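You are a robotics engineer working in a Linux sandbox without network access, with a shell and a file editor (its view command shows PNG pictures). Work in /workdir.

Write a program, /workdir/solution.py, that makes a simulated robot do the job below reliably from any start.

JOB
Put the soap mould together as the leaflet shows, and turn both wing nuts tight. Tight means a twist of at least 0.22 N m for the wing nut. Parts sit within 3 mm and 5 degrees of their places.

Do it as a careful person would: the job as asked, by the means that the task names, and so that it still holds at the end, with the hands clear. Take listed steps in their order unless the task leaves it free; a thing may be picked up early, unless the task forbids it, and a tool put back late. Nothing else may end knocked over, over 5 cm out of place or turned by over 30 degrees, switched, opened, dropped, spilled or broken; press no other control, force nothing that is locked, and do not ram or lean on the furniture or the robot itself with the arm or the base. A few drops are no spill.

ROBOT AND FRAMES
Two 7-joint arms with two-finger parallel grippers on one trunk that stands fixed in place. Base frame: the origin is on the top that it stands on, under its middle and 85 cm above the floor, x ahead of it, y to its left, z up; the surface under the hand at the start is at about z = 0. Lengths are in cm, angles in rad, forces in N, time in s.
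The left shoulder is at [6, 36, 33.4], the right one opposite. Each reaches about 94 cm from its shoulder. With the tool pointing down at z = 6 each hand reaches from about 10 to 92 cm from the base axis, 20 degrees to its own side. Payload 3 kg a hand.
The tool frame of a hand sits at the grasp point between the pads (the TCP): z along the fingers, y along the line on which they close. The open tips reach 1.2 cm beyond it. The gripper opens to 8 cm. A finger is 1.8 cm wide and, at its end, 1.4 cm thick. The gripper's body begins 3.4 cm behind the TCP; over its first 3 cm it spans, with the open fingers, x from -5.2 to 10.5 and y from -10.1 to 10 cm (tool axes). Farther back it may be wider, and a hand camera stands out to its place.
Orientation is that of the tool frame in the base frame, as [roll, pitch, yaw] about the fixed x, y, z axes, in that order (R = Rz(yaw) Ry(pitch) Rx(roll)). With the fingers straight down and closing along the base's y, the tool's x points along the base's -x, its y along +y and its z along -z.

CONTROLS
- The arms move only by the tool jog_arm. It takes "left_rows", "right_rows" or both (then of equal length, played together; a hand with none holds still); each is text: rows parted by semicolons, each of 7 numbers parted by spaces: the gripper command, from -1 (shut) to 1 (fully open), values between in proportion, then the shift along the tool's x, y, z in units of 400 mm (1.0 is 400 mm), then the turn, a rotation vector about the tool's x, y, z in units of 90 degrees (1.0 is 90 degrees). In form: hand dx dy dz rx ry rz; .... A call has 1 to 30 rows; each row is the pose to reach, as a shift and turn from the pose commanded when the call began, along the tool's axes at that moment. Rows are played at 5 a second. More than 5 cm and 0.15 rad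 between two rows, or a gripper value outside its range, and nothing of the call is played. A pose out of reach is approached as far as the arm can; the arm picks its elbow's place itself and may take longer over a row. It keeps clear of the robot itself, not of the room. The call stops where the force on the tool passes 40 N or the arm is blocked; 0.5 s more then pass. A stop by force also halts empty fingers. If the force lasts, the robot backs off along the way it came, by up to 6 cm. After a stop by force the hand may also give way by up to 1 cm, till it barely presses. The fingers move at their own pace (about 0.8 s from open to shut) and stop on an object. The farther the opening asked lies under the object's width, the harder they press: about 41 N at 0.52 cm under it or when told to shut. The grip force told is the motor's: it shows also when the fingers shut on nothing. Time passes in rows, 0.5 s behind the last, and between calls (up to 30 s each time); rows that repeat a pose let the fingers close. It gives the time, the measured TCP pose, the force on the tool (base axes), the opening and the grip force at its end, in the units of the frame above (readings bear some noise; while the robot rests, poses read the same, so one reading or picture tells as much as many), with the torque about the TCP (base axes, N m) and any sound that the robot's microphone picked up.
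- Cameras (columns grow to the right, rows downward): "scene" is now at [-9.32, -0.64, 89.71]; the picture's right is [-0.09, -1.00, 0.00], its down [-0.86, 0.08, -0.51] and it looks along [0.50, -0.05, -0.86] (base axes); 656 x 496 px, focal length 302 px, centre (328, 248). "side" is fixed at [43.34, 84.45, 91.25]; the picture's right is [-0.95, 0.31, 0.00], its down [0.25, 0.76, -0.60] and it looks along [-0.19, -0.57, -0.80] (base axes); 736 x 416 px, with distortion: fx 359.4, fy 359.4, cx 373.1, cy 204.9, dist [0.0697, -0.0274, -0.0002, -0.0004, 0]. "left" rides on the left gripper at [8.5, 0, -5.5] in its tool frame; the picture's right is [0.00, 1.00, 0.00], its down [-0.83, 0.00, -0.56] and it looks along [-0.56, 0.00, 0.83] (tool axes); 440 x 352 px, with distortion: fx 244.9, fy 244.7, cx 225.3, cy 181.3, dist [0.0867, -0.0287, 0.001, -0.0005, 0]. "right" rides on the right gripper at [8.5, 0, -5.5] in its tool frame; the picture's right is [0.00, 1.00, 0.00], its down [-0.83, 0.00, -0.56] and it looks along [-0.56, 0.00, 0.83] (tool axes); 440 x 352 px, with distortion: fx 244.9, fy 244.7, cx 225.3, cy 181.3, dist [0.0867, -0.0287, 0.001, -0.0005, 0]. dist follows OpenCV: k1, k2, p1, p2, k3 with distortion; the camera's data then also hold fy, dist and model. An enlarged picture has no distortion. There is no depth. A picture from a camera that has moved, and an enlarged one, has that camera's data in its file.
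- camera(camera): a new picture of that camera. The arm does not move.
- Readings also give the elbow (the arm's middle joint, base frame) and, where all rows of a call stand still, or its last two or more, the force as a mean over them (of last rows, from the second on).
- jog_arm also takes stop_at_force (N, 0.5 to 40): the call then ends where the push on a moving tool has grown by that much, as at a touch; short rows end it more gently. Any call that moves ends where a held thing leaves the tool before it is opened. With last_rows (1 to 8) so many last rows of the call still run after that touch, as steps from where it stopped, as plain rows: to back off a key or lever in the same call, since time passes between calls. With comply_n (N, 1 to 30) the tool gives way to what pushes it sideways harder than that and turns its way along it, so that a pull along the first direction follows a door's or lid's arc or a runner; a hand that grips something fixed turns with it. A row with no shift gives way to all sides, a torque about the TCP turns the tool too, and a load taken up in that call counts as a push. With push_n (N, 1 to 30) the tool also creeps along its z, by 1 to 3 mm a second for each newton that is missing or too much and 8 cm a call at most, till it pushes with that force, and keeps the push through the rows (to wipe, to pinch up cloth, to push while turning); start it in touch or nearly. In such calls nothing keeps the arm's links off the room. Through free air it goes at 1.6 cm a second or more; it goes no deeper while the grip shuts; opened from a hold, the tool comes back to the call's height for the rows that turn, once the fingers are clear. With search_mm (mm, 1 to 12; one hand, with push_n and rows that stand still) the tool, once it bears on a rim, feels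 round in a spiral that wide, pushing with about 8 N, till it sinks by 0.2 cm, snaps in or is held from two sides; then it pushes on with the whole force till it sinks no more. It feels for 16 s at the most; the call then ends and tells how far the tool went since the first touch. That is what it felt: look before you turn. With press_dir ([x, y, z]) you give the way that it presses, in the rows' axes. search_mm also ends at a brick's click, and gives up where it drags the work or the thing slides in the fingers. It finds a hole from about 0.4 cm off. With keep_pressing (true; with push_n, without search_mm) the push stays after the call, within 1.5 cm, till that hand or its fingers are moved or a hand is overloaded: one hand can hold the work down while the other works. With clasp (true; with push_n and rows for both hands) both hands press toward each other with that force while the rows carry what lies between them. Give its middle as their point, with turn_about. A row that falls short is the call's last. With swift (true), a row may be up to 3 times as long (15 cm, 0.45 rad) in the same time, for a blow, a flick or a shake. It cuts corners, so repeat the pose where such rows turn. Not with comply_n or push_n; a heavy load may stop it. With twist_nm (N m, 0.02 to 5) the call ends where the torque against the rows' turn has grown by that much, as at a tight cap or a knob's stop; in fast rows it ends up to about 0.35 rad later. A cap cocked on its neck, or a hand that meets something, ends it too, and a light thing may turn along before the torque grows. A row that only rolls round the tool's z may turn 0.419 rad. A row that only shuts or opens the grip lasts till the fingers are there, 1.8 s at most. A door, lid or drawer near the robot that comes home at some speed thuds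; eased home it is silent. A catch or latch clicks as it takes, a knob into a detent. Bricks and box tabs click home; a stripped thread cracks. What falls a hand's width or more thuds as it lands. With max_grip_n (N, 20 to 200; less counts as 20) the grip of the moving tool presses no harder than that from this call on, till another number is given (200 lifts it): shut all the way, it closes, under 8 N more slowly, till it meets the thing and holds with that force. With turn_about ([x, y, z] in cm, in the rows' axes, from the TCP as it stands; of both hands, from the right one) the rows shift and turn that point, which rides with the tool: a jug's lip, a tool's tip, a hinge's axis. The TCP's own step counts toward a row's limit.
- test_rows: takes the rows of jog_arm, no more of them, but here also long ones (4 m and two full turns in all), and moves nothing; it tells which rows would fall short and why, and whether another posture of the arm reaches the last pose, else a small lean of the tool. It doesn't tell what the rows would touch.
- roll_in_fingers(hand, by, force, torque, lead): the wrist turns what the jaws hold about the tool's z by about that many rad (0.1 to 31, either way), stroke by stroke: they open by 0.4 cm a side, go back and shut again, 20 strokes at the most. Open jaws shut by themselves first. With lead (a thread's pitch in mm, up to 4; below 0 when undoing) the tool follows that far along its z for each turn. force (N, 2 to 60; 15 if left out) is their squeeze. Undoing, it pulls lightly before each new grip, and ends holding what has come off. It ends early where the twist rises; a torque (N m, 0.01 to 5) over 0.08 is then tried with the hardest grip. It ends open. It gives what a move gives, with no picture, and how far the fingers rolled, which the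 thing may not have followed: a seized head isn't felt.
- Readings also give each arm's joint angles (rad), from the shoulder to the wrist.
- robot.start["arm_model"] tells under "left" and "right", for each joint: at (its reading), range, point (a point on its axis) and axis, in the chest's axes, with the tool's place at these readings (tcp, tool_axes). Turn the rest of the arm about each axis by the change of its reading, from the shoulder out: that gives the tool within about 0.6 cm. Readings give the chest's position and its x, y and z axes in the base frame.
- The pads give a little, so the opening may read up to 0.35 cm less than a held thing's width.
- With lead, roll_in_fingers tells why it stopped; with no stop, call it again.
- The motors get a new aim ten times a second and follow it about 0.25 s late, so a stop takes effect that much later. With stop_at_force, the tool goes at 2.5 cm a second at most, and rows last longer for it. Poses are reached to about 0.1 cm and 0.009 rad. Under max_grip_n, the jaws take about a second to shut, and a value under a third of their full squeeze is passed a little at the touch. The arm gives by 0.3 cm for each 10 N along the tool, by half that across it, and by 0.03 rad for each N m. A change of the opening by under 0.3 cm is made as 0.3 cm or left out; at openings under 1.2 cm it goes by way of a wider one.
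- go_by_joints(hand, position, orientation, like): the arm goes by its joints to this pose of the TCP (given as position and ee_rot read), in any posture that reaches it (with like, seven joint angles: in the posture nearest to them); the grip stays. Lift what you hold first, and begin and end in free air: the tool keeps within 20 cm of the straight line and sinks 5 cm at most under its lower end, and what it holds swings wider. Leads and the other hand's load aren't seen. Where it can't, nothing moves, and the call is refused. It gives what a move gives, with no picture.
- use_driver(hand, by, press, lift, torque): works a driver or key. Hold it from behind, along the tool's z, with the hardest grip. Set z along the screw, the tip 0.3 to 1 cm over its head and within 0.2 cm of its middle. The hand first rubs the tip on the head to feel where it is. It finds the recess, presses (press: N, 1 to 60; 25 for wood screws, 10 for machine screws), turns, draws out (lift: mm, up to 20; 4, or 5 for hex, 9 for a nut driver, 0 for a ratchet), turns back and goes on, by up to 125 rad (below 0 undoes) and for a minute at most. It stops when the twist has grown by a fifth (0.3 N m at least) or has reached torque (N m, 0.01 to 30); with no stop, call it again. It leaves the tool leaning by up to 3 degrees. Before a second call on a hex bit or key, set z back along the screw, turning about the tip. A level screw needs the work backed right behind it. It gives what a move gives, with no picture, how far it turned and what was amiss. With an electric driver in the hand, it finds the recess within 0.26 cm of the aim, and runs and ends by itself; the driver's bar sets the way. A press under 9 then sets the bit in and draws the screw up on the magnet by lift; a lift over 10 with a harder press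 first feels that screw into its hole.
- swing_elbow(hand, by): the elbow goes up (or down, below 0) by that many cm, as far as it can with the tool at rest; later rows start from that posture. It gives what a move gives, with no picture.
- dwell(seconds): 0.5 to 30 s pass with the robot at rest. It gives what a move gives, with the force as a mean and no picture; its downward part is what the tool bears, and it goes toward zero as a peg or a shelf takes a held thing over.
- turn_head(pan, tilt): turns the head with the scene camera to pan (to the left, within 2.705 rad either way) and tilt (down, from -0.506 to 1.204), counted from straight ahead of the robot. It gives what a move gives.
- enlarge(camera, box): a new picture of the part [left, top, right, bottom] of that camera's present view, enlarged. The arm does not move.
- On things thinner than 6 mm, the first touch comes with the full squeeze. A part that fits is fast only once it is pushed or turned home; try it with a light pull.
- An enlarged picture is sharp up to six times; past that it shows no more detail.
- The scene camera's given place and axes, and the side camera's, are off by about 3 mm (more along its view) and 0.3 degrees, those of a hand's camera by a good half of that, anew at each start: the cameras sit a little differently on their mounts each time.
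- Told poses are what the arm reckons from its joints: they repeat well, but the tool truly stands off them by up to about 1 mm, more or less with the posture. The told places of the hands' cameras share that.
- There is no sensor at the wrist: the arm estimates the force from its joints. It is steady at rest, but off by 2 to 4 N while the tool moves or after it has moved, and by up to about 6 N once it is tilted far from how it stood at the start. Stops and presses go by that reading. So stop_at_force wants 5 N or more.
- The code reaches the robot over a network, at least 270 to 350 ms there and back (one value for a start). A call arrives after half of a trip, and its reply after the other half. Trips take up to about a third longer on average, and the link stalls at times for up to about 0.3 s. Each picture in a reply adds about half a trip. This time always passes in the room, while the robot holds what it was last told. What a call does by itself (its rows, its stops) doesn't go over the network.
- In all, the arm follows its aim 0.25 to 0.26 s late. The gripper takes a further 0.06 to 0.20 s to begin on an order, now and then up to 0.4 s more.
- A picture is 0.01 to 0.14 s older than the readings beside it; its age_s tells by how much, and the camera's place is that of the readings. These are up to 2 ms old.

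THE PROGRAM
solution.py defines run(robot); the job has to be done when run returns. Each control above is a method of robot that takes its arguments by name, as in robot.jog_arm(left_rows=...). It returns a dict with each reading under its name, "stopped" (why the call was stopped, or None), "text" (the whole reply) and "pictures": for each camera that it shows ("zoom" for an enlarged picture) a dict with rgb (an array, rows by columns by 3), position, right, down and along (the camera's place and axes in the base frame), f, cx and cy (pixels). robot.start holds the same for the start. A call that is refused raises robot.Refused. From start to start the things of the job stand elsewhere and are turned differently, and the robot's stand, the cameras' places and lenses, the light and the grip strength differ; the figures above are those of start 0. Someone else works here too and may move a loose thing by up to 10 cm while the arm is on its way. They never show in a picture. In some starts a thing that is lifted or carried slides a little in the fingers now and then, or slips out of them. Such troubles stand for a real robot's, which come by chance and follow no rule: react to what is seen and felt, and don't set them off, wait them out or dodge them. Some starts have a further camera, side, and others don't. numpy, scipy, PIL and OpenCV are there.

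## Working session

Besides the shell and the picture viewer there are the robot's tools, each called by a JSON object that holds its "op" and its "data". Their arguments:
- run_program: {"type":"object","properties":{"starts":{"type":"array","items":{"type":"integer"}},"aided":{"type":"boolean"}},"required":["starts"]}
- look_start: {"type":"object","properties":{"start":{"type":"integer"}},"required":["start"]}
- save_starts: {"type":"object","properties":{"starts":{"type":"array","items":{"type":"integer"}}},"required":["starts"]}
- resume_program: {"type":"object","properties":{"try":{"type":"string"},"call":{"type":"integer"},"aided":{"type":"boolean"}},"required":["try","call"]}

Start 0 reads:
t: 0.0
left_position: [56.23, 20.45, 32.16]
left_ee_rot: [3.141, 0.0, 3.14]
left_wrist_force: [0.0, 0.0, 0.0]
left_torque: [0.0, 0.0, 0.0]
left_gripper_width: 8.01
left_gripper_force: 0.0
left_joint angles: [0.209, -0.054, 0.091, 2.161, 0.005, 1.035, 0.295]
left_elbow: [12.19, 33.9, 65.4]
right_position: [52.84, -23.07, 26.19]
right_ee_rot: [-3.141, 0.002, 3.141]
right_wrist_force: [0.0, 0.0, 0.0]
right_torque: [0.0, 0.0, 0.0]
right_gripper_width: 8.01
right_gripper_force: 0.1
right_joint angles: [0.176, -0.094, 0.093, 2.374, 0.01, 0.86, 0.262]
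right_elbow: [11.01, -34.3, 65.6]
chest position: [0.01, -0.01, 33.39]
chest axes: [[1.0, -0.0002, 0.0], [0.0002, 1.0, 0.0], [0.0, 0.0, 1.0]]
head pan, tilt: [-0.094, 1.04]
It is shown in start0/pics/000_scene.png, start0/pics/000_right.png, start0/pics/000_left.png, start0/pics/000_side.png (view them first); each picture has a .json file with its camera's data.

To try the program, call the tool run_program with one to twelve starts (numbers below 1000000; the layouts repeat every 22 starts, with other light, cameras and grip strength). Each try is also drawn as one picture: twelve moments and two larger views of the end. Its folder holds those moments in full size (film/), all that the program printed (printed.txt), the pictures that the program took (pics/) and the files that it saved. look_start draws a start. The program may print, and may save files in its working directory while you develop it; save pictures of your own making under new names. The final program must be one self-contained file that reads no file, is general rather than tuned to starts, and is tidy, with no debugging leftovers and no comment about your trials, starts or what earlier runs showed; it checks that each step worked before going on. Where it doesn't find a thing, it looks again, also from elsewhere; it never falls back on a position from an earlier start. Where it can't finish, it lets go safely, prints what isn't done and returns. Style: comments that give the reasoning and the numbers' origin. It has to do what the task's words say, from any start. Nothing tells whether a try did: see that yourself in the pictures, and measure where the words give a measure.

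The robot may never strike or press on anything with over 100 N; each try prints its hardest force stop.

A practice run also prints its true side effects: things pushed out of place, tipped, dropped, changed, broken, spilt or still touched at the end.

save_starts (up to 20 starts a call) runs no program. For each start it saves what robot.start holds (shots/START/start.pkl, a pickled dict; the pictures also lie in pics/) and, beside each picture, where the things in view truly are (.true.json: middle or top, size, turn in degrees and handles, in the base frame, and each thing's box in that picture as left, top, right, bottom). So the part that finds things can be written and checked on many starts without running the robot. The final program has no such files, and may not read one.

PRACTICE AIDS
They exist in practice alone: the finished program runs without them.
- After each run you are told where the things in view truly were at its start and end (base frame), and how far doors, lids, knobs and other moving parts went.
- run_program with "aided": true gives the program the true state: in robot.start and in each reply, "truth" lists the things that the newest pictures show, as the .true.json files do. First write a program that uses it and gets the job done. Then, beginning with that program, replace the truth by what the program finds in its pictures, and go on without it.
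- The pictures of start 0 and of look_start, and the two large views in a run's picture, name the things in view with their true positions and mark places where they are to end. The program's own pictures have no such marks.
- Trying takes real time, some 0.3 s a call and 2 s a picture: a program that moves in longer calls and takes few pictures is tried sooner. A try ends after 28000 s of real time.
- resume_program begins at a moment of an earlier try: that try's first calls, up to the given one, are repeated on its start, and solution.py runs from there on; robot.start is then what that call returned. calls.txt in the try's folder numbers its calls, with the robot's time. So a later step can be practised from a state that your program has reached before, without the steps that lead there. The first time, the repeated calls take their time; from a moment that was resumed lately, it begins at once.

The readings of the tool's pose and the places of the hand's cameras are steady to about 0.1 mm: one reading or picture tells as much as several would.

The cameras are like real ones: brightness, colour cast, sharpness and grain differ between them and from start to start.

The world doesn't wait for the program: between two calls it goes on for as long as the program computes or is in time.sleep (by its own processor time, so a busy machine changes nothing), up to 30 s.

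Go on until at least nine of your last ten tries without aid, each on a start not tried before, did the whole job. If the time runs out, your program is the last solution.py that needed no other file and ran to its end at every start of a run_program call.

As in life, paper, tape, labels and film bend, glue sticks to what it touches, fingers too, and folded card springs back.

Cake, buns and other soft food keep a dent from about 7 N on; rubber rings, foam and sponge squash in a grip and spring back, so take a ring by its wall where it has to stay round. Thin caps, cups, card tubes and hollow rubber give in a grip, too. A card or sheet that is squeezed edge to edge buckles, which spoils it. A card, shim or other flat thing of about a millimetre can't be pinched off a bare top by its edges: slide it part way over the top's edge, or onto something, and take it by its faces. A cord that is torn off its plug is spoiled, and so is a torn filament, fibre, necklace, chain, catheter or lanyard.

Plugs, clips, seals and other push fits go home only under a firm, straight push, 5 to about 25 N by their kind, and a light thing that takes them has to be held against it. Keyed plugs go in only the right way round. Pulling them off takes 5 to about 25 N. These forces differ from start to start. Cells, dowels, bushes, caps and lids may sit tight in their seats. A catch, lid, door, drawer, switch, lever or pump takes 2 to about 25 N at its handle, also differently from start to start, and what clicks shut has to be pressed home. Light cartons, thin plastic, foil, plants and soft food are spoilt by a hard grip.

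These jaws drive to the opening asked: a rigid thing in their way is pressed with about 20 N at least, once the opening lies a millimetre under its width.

```bash
cd /workdir; ls -laR . | head -50; cat start0/pics/*.json; nproc; free -g; python3 -V; python3 -c "import cv2, numpy, scipy; print(cv2.__version__, numpy.__version__, scipy.__version__)"
```

```text
.:
total 16
drwxr-xr-x  4 agent agent 4096 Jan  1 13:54 .
drwxr-xr-x 22 root  root  4096 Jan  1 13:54 ..
drwxr-xr-x  2 agent agent 4096 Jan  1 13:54 pics
drwxr-xr-x  3 agent agent 4096 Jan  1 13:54 start0

./pics:
total 8
drwxr-xr-x 2 agent agent 4096 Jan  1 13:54 .
drwxr-xr-x 4 agent agent 4096 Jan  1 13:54 ..

./start0:
total 12
drwxr-xr-x 3 agent agent 4096 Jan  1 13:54 .
drwxr-xr-x 4 agent agent 4096 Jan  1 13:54 ..
drwxr-xr-x 2 agent agent 4096 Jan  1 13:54 pics

./start0/pics:
total 1368
drwxr-xr-x 2 agent agent   4096 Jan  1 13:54 .
drwxr-xr-x 3 agent agent   4096 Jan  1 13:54 ..
-rw-r--r-- 1 agent agent    271 Jan  1  1970 000_left.json
-rw-r--r-- 1 agent agent 196826 Jan  1  1970 000_left.png
-rw-r--r-- 1 agent agent    272 Jan  1  1970 000_right.json
-rw-r--r-- 1 agent agent 192580 Jan  1  1970 000_right.png
-rw-r--r-- 1 agent agent    196 Jan  1  1970 000_scene.json
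-rw-r--r-- 1 agent agent 523566 Jan  1  1970 000_scene.png
-rw-r--r-- 1 agent agent    275 Jan  1  1970 000_side.json
-rw-r--r-- 1 agent agent 451278 Jan  1  1970 000_side.png
{"position": [47.71, 20.5, 37.56], "right": [0.0016, 1.0, -0.0001], "down": [0.8264, -0.0012, 0.5631], "along": [0.5631, -0.0009, -0.8264], "f": 244.9, "cx": 225.3, "cy": 181.3, "fy": 244.7, "dist": [0.0867, -0.0287, 0.001, -0.0005, 0], "model": "radial", "age_s": 0.018}{"position": [44.38, -23.07, 31.7], "right": [0.0015, 1.0, -0.0005], "down": [0.8258, -0.0009, 0.5639], "along": [0.5639, -0.0012, -0.8258], "f": 244.9, "cx": 225.3, "cy": 181.3, "fy": 244.7, "dist": [0.0867, -0.0287, 0.001, -0.0005, 0], "model": "radial", "age_s": 0.028}{"position": [-9.32, -0.64, 89.71], "right": [-0.0944, -0.9955, 0.0], "down": [-0.8584, 0.0814, -0.5065], "along": [0.5043, -0.0478, -0.8622], "f": 301.9, "cx": 328.0, "cy": 248.0, "age_s": 0.026}{"position": [43.34, 84.45, 91.25], "right": [-0.9504, 0.3112, 0.0], "down": [0.2499, 0.7632, -0.5959], "along": [-0.1854, -0.5663, -0.8031], "f": 359.4, "cx": 373.1, "cy": 204.9, "fy": 359.4, "dist": [0.0697, -0.0274, -0.0002, -0.0004, 0], "model": "radial", "age_s": 0.059}2
               total        used        free      shared  buff/cache   available
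Mem:               3           0           3           0           0           3
Swap:              0           0           0
Python 3.13.15
4.12.0 2.3.5 1.16.1
```

View /workdir/start0/pics/000_scene.png

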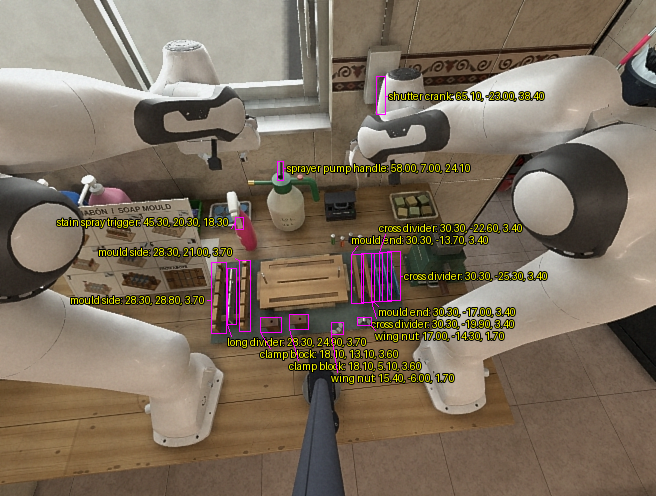

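View /workdir/start0/pics/000_right.png

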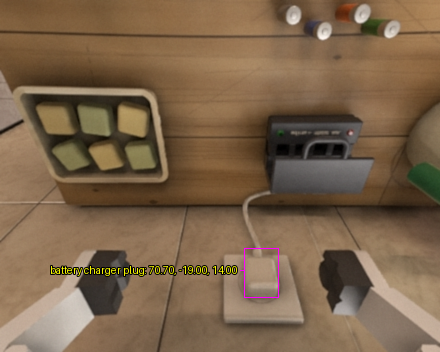

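View /workdir/start0/pics/000_left.png

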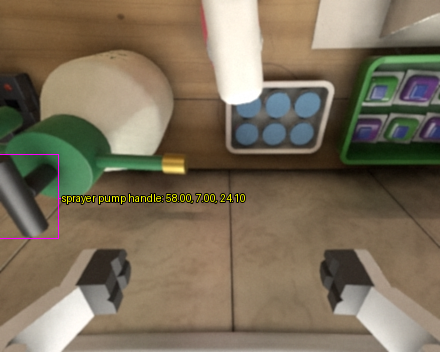

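View /workdir/start0/pics/000_side.png

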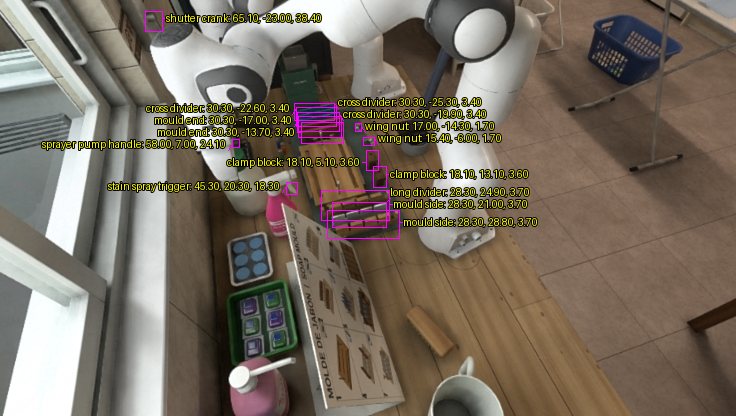

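{"op": "save_starts", "data": {"starts": [0,1,2,3,4,5,6,7,8,9,10,11]}}

```text
shots/0: start.pkl, pics/000_scene.true.json, pics/000_right.true.json, pics/000_left.true.json, pics/000_side.true.json
shots/1: start.pkl, pics/000_scene.true.json, pics/000_right.true.json, pics/000_left.true.json, pics/000_side.true.json
shots/2: start.pkl, pics/000_scene.true.json, pics/000_right.true.json, pics/000_left.true.json, pics/000_side.true.json
shots/3: start.pkl, pics/000_scene.true.json, pics/000_right.true.json, pics/000_left.true.json, pics/000_side.true.json
shots/4: start.pkl, pics/000_scene.true.json, pics/000_right.true.json, pics/000_left.true.json, pics/000_side.true.json
shots/5: start.pkl, pics/000_scene.true.json, pics/000_right.true.json, pics/000_left.true.json, pics/000_side.true.json
shots/6: start.pkl, pics/000_scene.true.json, pics/000_right.true.json, pics/000_left.true.json, pics/000_side.true.json
shots/7: start.pkl, pics/000_scene.true.json, pics/000_right.true.json, pics/000_left.true.json, pics/000_side.true.json
shots/8: start.pkl, pics/000_scene.true.json, pics/000_right.true.json, pics/000_left.true.json, pics/000_side.true.json
shots/9: start.pkl, pics/000_scene.true.json, pics/000_right.true.json, pics/000_left.true.json, pics/000_side.true.json
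shots/10: start.pkl, pics/000_scene.true.json, pics/000_right.true.json, pics/000_left.true.json, pics/000_side.true.json
shots/11: start.pkl, pics/000_scene.true.json, pics/000_right.true.json, pics/000_left.true.json, pics/000_side.true.json
```

{"op": "save_starts", "data": {"starts": [12,13,14,15,16,17,18,19,20,21]}}

```text
shots/12: start.pkl, pics/000_scene.true.json, pics/000_right.true.json, pics/000_left.true.json, pics/000_side.true.json
shots/13: start.pkl, pics/000_scene.true.json, pics/000_right.true.json, pics/000_left.true.json, pics/000_side.true.json
shots/14: start.pkl, pics/000_scene.true.json, pics/000_right.true.json, pics/000_left.true.json, pics/000_side.true.json
shots/15: start.pkl, pics/000_scene.true.json, pics/000_right.true.json, pics/000_left.true.json, pics/000_side.true.json
shots/16: start.pkl, pics/000_scene.true.json, pics/000_right.true.json, pics/000_left.true.json, pics/000_side.true.json
shots/17: start.pkl, pics/000_scene.true.json, pics/000_right.true.json, pics/000_left.true.json, pics/000_side.true.json
shots/18: start.pkl, pics/000_scene.true.json, pics/000_right.true.json, pics/000_left.true.json, pics/000_side.true.json
shots/19: start.pkl, pics/000_scene.true.json, pics/000_right.true.json, pics/000_left.true.json, pics/000_side.true.json
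shots/20: start.pkl, pics/000_scene.true.json, pics/000_right.true.json, pics/000_left.true.json, pics/000_side.true.json
shots/21: start.pkl, pics/000_scene.true.json, pics/000_right.true.json, pics/000_left.true.json, pics/000_side.true.json
```

```bash
cd /workdir; ls shots/0 shots/0/pics; cat shots/0/pics/000_scene.true.json; python3 -c "
import pickle
d=pickle.load(open('shots/0/start.pkl','rb'))
for k,v in d.items():
    if k=='pictures':
        for c,p in v.items(): print(c,{a:(b.shape if a=='rgb' else b) for a,b in p.items()})
    else: print(k,repr(v))
"
```

```text
shots/0:
pics
start.pkl

shots/0/pics:
000_left.json
000_left.png
000_left.true.json
000_right.json
000_right.png
000_right.true.json
000_scene.json
000_scene.png
000_scene.true.json
000_side.json
000_side.png
000_side.true.json
{"time_s": 0.0, "things": [{"name": "mould side", "centre": [28.3, 28.8, 3.7], "size": [21.0, 1.2, 5.0], "yaw": 0.0, "tilt": 0, "foot_top_z": [1.2, 6.2], "box": [211, 262, 226, 333]}, {"name": "mould side", "centre": [28.3, 21.0, 3.7], "size": [21.0, 1.2, 5.0], "yaw": 0.0, "tilt": 0, "foot_top_z": [1.2, 6.2], "box": [239, 260, 250, 331]}, {"name": "long divider", "centre": [28.3, 24.9, 3.7], "size": [16.3, 0.4, 5.0], "yaw": 0.0, "tilt": 0, "foot_top_z": [1.2, 6.2], "box": [227, 268, 236, 324]}, {"name": "mould end", "centre": [30.3, -13.7, 3.4], "size": [15.0, 1.2, 4.4], "yaw": 0.0, "tilt": 0, "foot_top_z": [1.2, 5.6], "box": [351, 254, 363, 303]}, {"name": "mould end", "centre": [30.3, -17.0, 3.4], "size": [15.0, 1.2, 4.4], "yaw": 0.0, "tilt": 0, "foot_top_z": [1.2, 5.6], "box": [361, 253, 374, 302]}, {"name": "cross divider", "centre": [30.3, -19.9, 3.4], "size": [15.0, 0.4, 4.4], "yaw": 0.0, "tilt": 0, "foot_top_z": [1.2, 5.6], "box": [371, 253, 382, 301]}, {"name": "cross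 divider", "centre": [30.3, -22.6, 3.4], "size": [15.0, 0.4, 4.4], "yaw": 0.0, "tilt": 0, "foot_top_z": [1.2, 5.6], "box": [379, 252, 391, 301]}, {"name": "cross divider", "centre": [30.3, -25.3, 3.4], "size": [15.0, 0.4, 4.4], "yaw": 0.0, "tilt": 0, "foot_top_z": [1.2, 5.6], "box": [387, 251, 400, 300]}, {"name": "clamp block", "centre": [18.1, 13.1, 3.6], "size": [4.9, 2.6, 5.4], "yaw": -90.0, "tilt": 0, "foot_top_z": [0.9, 6.3], "box": [260, 317, 281, 332]}, {"name": "clamp block", "centre": [18.1, 5.1, 3.6], "size": [4.9, 2.6, 5.4], "yaw": -90.0, "tilt": 0, "foot_top_z": [0.9, 6.3], "box": [289, 314, 308, 329]}, {"name": "wing nut", "centre": [15.4, -6.0, 1.7], "size": [4.2, 1.6, 2.1], "yaw": 129.0, "tilt": 90, "foot_top_z": [0.9, 2.5], "box": [331, 322, 343, 334]}, {"name": "wing nut", "centre": [17.0, -14.3, 1.7], "size": [4.2, 1.6, 2.1], "yaw": -103.0, "tilt": 90, "foot_top_z": [0.9, 2.5], "box": [357, 317, 371, 325]}, {"name": "sprayer pump handle", "centre": [58.0, 7.0, 24.1], "handles": [[58.0, 7.0, 24.6]], "moves": "slides", "axis": [0.0, 0.0, 1.0], "now": 0.0, "shut_open": [0.0, 9.0], "box": [277, 161, 283, 180]}, {"name": "shutter crank", "centre": [65.1, -23.0, 38.4], "handles": [[63.6, -23.0, 36.0]], "moves": "turns", "axis": [1.0, 0.0, 0.0], "pivot": [68.5, -23.0, 44.0], "now": 0.0, "shut_open": [0.0, 360.0], "box": [376, 76, 385, 114]}, {"name": "stain spray trigger", "centre": [45.3, 20.3, 18.3], "handles": [[45.0, 20.2, 17.2]], "moves": "turns", "axis": [0.17, -0.98, 0.0], "pivot": [45.8, 20.3, 21.0], "now": -0.0, "shut_open": [0.0, 18.0], "box": [235, 217, 243, 229]}, {"name": "battery charger plug", "centre": [70.7, -19.0, 14.0], "size": [3.6, 4.0, 4.3], "yaw": -90.0, "tilt": 90, "foot_top_z": [12.0, 16.0]}]}stopped None
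text 't: 0.0\nleft_position: [56.23, 20.45, 32.16]\nleft_ee_rot: [3.141, 0.0, 3.14]\nleft_wrist_force: [0.0, 0.0, 0.0]\nleft_torque: [0.0, 0.0, 0.0]\nleft_gripper_width: 8.01\nleft_gripper_force: 0.0\nleft_joint angles: [0.209, -0.054, 0.091, 2.161, 0.005, 1.035, 0.295]\nleft_elbow: [12.19, 33.9, 65.4]\nright_position: [52.84, -23.07, 26.19]\nright_ee_rot: [-3.141, 0.002, 3.141]\nright_wrist_force: [0.0, 0.0, 0.0]\nright_torque: [0.0, 0.0, 0.0]\nright_gripper_width: 8.01\nright_gripper_force: 0.1\nright_joint angles: [0.176, -0.094, 0.093, 2.374, 0.01, 0.86, 0.262]\nright_elbow: [11.01, -34.3, 65.6]\nchest position: [0.01, -0.01, 33.39]\nchest axes: [[1.0, -0.0002, 0.0], [0.0002, 1.0, 0.0], [0.0, 0.0, 1.0]]\nhead pan, tilt: [-0.094, 1.04]'
t 0.0
left_position [56.23, 20.45, 32.16]
left_ee_rot [3.141, 0.0, 3.14]
left_wrist_force [0.0, 0.0, 0.0]
left_torque [0.0, 0.0, 0.0]
left_gripper_width 8.01
left_gripper_force 0.0
left_joint angles [0.209, -0.054, 0.091, 2.161, 0.005, 1.035, 0.295]
left_elbow [12.19, 33.9, 65.4]
right_position [52.84, -23.07, 26.19]
right_ee_rot [-3.141, 0.002, 3.141]
right_wrist_force [0.0, 0.0, 0.0]
right_torque [0.0, 0.0, 0.0]
right_gripper_width 8.01
right_gripper_force 0.1
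right_joint angles [0.176, -0.094, 0.093, 2.374, 0.01, 0.86, 0.262]
right_elbow [11.01, -34.3, 65.6]
chest position [0.01, -0.01, 33.39]
chest axes [[1.0, -0.0002, 0.0], [0.0002, 1.0, 0.0], [0.0, 0.0, 1.0]]
head pan, tilt [-0.094, 1.04]
scene {'position': array([-9.32, -0.64, 89.71]), 'right': array([-0.0944, -0.9955,  0.    ]), 'down': array([-0.8584,  0.0814, -0.5065]), 'along': array([ 0.5043, -0.0478, -0.8622]), 'f': 301.9, 'cx': 328.0, 'cy': 248.0, 'age_s': 0.026, 'rgb': (496, 656, 3)}
right {'position': array([ 44.38, -23.07,  31.7 ]), 'right': array([ 1.5e-03,  1.0e+00, -5.0e-04]), 'down': array([ 0.8258, -0.0009,  0.5639]), 'along': array([ 0.5639, -0.0012, -0.8258]), 'f': 244.9, 'cx': 225.3, 'cy': 181.3, 'fy': 244.7, 'dist': array([ 0.0867, -0.0287,  0.001 , -0.0005,  0.    ]), 'model': 'radial', 'age_s': 0.028, 'rgb': (352, 440, 3)}
left {'position': array([47.71, 20.5 , 37.56]), 'right': array([ 1.6e-03,  1.0e+00, -1.0e-04]), 'down': array([ 0.8264, -0.0012,  0.5631]), 'along': array([ 0.5631, -0.0009, -0.8264]), 'f': 244.9, 'cx': 225.3, 'cy': 181.3, 'fy': 244.7, 'dist': array([ 0.0867, -0.0287,  0.001 , -0.0005,  0.    ]), 'model': 'radial', 'age_s': 0.018, 'rgb': (352, 440, 3)}
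side {'position': array([43.34, 84.45, 91.25]), 'right': array([-0.9504,  0.3112,  0.    ]), 'down': array([ 0.2499,  0.7632, -0.5959]), 'along': array([-0.1854, -0.5663, -0.8031]), 'f': 359.4, 'cx': 373.1, 'cy': 204.9, 'fy': 359.4, 'dist': array([ 0.0697, -0.0274, -0.0002, -0.0004,  0.    ]), 'model': 'radial', 'age_s': 0.059, 'rgb': (416, 736, 3)}
arm_model {'left': {'at': [0.20909, -0.05376, 0.09023, 2.16089, 0.00559, 1.03411, 0.29548], 'range': [[-2.86234, 2.86234], [-1.72788, 1.72788], [-2.86234, 2.86234], [0.10472, 3.03687], [-2.86234, 2.86234], [-0.57596, 3.12414], [-3.64774, 2.07694]], 'point': [[6.0, 36.0, 0.0], [6.0, 36.0, 0.0], [4.34, 36.35, 31.56], [12.21, 33.92, 32.0], [47.8, 23.01, 19.46], [47.8, 23.01, 19.46], [56.21, 20.44, 8.76]], 'axis': [[0.0, 0.0, -1.0], [0.2075, 0.9782, 0.0], [0.0526, -0.0112, -0.9986], [0.2947, 0.9556, 0.0048], [-0.822, 0.2509, 0.5112], [0.2919, 0.9564, 0.0], [0.0, 0.0, 1.0]], 'slides': [False, False, False, False, False, False, False], 'tcp': [56.21, 20.44, -1.24], 'tool_axes': [[-1.0, 0.0007, 0.0], [0.0007, 1.0, 0.0], [0.0, 0.0, -1.0]]}, 'right': {'at': [0.17593, -0.0939, 0.0932, 2.37312, 0.01082, 0.86097, 0.26197], 'range': [[-2.86234, 2.86234], [-1.72788, 1.72788], [-2.86234, 2.86234], [0.10472, 3.03687], [-2.86234, 2.86234], [-0.57596, 3.12414], [-3.64774, 2.07694]], 'point': [[6.0, -36.0, 0.0], [6.0, -36.0, 0.0], [3.08, -36.52, 31.46], [11.0, -34.33, 32.23], [44.33, -25.32, 13.5], [44.33, -25.32, 13.5], [52.84, -23.05, 2.8]], 'axis': [[0.0, 0.0, 1.0], [-0.1749, 0.9846, 0.0], [-0.0923, -0.0164, 0.9956], [-0.2655, 0.9641, -0.0087], [0.7333, 0.196, -0.651], [-0.2587, 0.966, -0.0005], [0.001, -0.0002, -1.0]], 'slides': [False, False, False, False, False, False, False], 'tcp': [52.85, -23.05, -7.2], 'tool_axes': [[-1.0, 0.0004, -0.001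], [0.0004, 1.0, -0.0002], [0.001, -0.0002, -1.0]]}}
```

```bash
cd /workdir; cat > /tmp/l.py <<'E'
import json,pickle,glob
import numpy as np, cv2
ims=[]
for s in range(22):
    d=pickle.load(open(f'shots/{s}/start.pkl','rb'))
    print('=====',s, d['left_position'], d['right_position'], d['left_ee_rot'], d['chest position'], d['head pan, tilt'], list(d['pictures']), d['pictures']['scene']['position'], d['pictures']['scene']['f'], d['pictures']['left']['f'], d['pictures']['right']['f'])
    t=json.load(open(f'shots/{s}/pics/000_scene.true.json'))
    for th in t['things']:
        if any(k in th['name'] for k in ['mould','divider','clamp','wing']):
            print('  ',th['name'],th['centre'],th['size'],th['yaw'],th['tilt'],th['foot_top_z'])
        else: print('   other',th['name'],th['centre'])
    ims.append(d['pictures']['scene']['rgb'])
for k in range(4):
    sub=ims[k*6:k*6+6]
    while len(sub)<6: sub.append(np.zeros_like(ims[0]))
    im=np.vstack([np.hstack(sub[:3]),np.hstack(sub[3:])])
    cv2.imwrite(f'/tmp/m{k}.png',im[:,:,::-1])
E
python3 /tmp/l.py
```

```text
===== 0 [56.23, 20.45, 32.16] [52.84, -23.07, 26.19] [3.141, 0.0, 3.14] [0.01, -0.01, 33.39] [-0.094, 1.04] ['scene', 'right', 'left', 'side'] [-9.32 -0.64 89.71] 301.9 244.9 244.9
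   mould side [28.3, 28.8, 3.7] [21.0, 1.2, 5.0] 0.0 0 [1.2, 6.2]
   mould side [28.3, 21.0, 3.7] [21.0, 1.2, 5.0] 0.0 0 [1.2, 6.2]
   long divider [28.3, 24.9, 3.7] [16.3, 0.4, 5.0] 0.0 0 [1.2, 6.2]
   mould end [30.3, -13.7, 3.4] [15.0, 1.2, 4.4] 0.0 0 [1.2, 5.6]
   mould end [30.3, -17.0, 3.4] [15.0, 1.2, 4.4] 0.0 0 [1.2, 5.6]
   cross divider [30.3, -19.9, 3.4] [15.0, 0.4, 4.4] 0.0 0 [1.2, 5.6]
   cross divider [30.3, -22.6, 3.4] [15.0, 0.4, 4.4] 0.0 0 [1.2, 5.6]
   cross divider [30.3, -25.3, 3.4] [15.0, 0.4, 4.4] 0.0 0 [1.2, 5.6]
   clamp block [18.1, 13.1, 3.6] [4.9, 2.6, 5.4] -90.0 0 [0.9, 6.3]
   clamp block [18.1, 5.1, 3.6] [4.9, 2.6, 5.4] -90.0 0 [0.9, 6.3]
   wing nut [15.4, -6.0, 1.7] [4.2, 1.6, 2.1] 129.0 90 [0.9, 2.5]
   wing nut [17.0, -14.3, 1.7] [4.2, 1.6, 2.1] -103.0 90 [0.9, 2.5]
   other sprayer pump handle [58.0, 7.0, 24.1]
   other shutter crank [65.1, -23.0, 38.4]
   other stain spray trigger [45.3, 20.3, 18.3]
   other battery charger plug [70.7, -19.0, 14.0]Traceback (most recent call last):
  File "/tmp/l.py", line 6, in <module>
    print('=====',s, d['left_position'], d['right_position'], d['left_ee_rot'], d['chest position'], d['head pan, tilt'], list(d['pictures']), d['pictures']['scene']['position'], d['pictures']['scene']['f'], d['pictures']['left']['f'], d['pictures']['right']['f'])
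                                                                                                     ~^^^^^^^^^^^^^^^^^^
KeyError: 'head pan, tilt'
```

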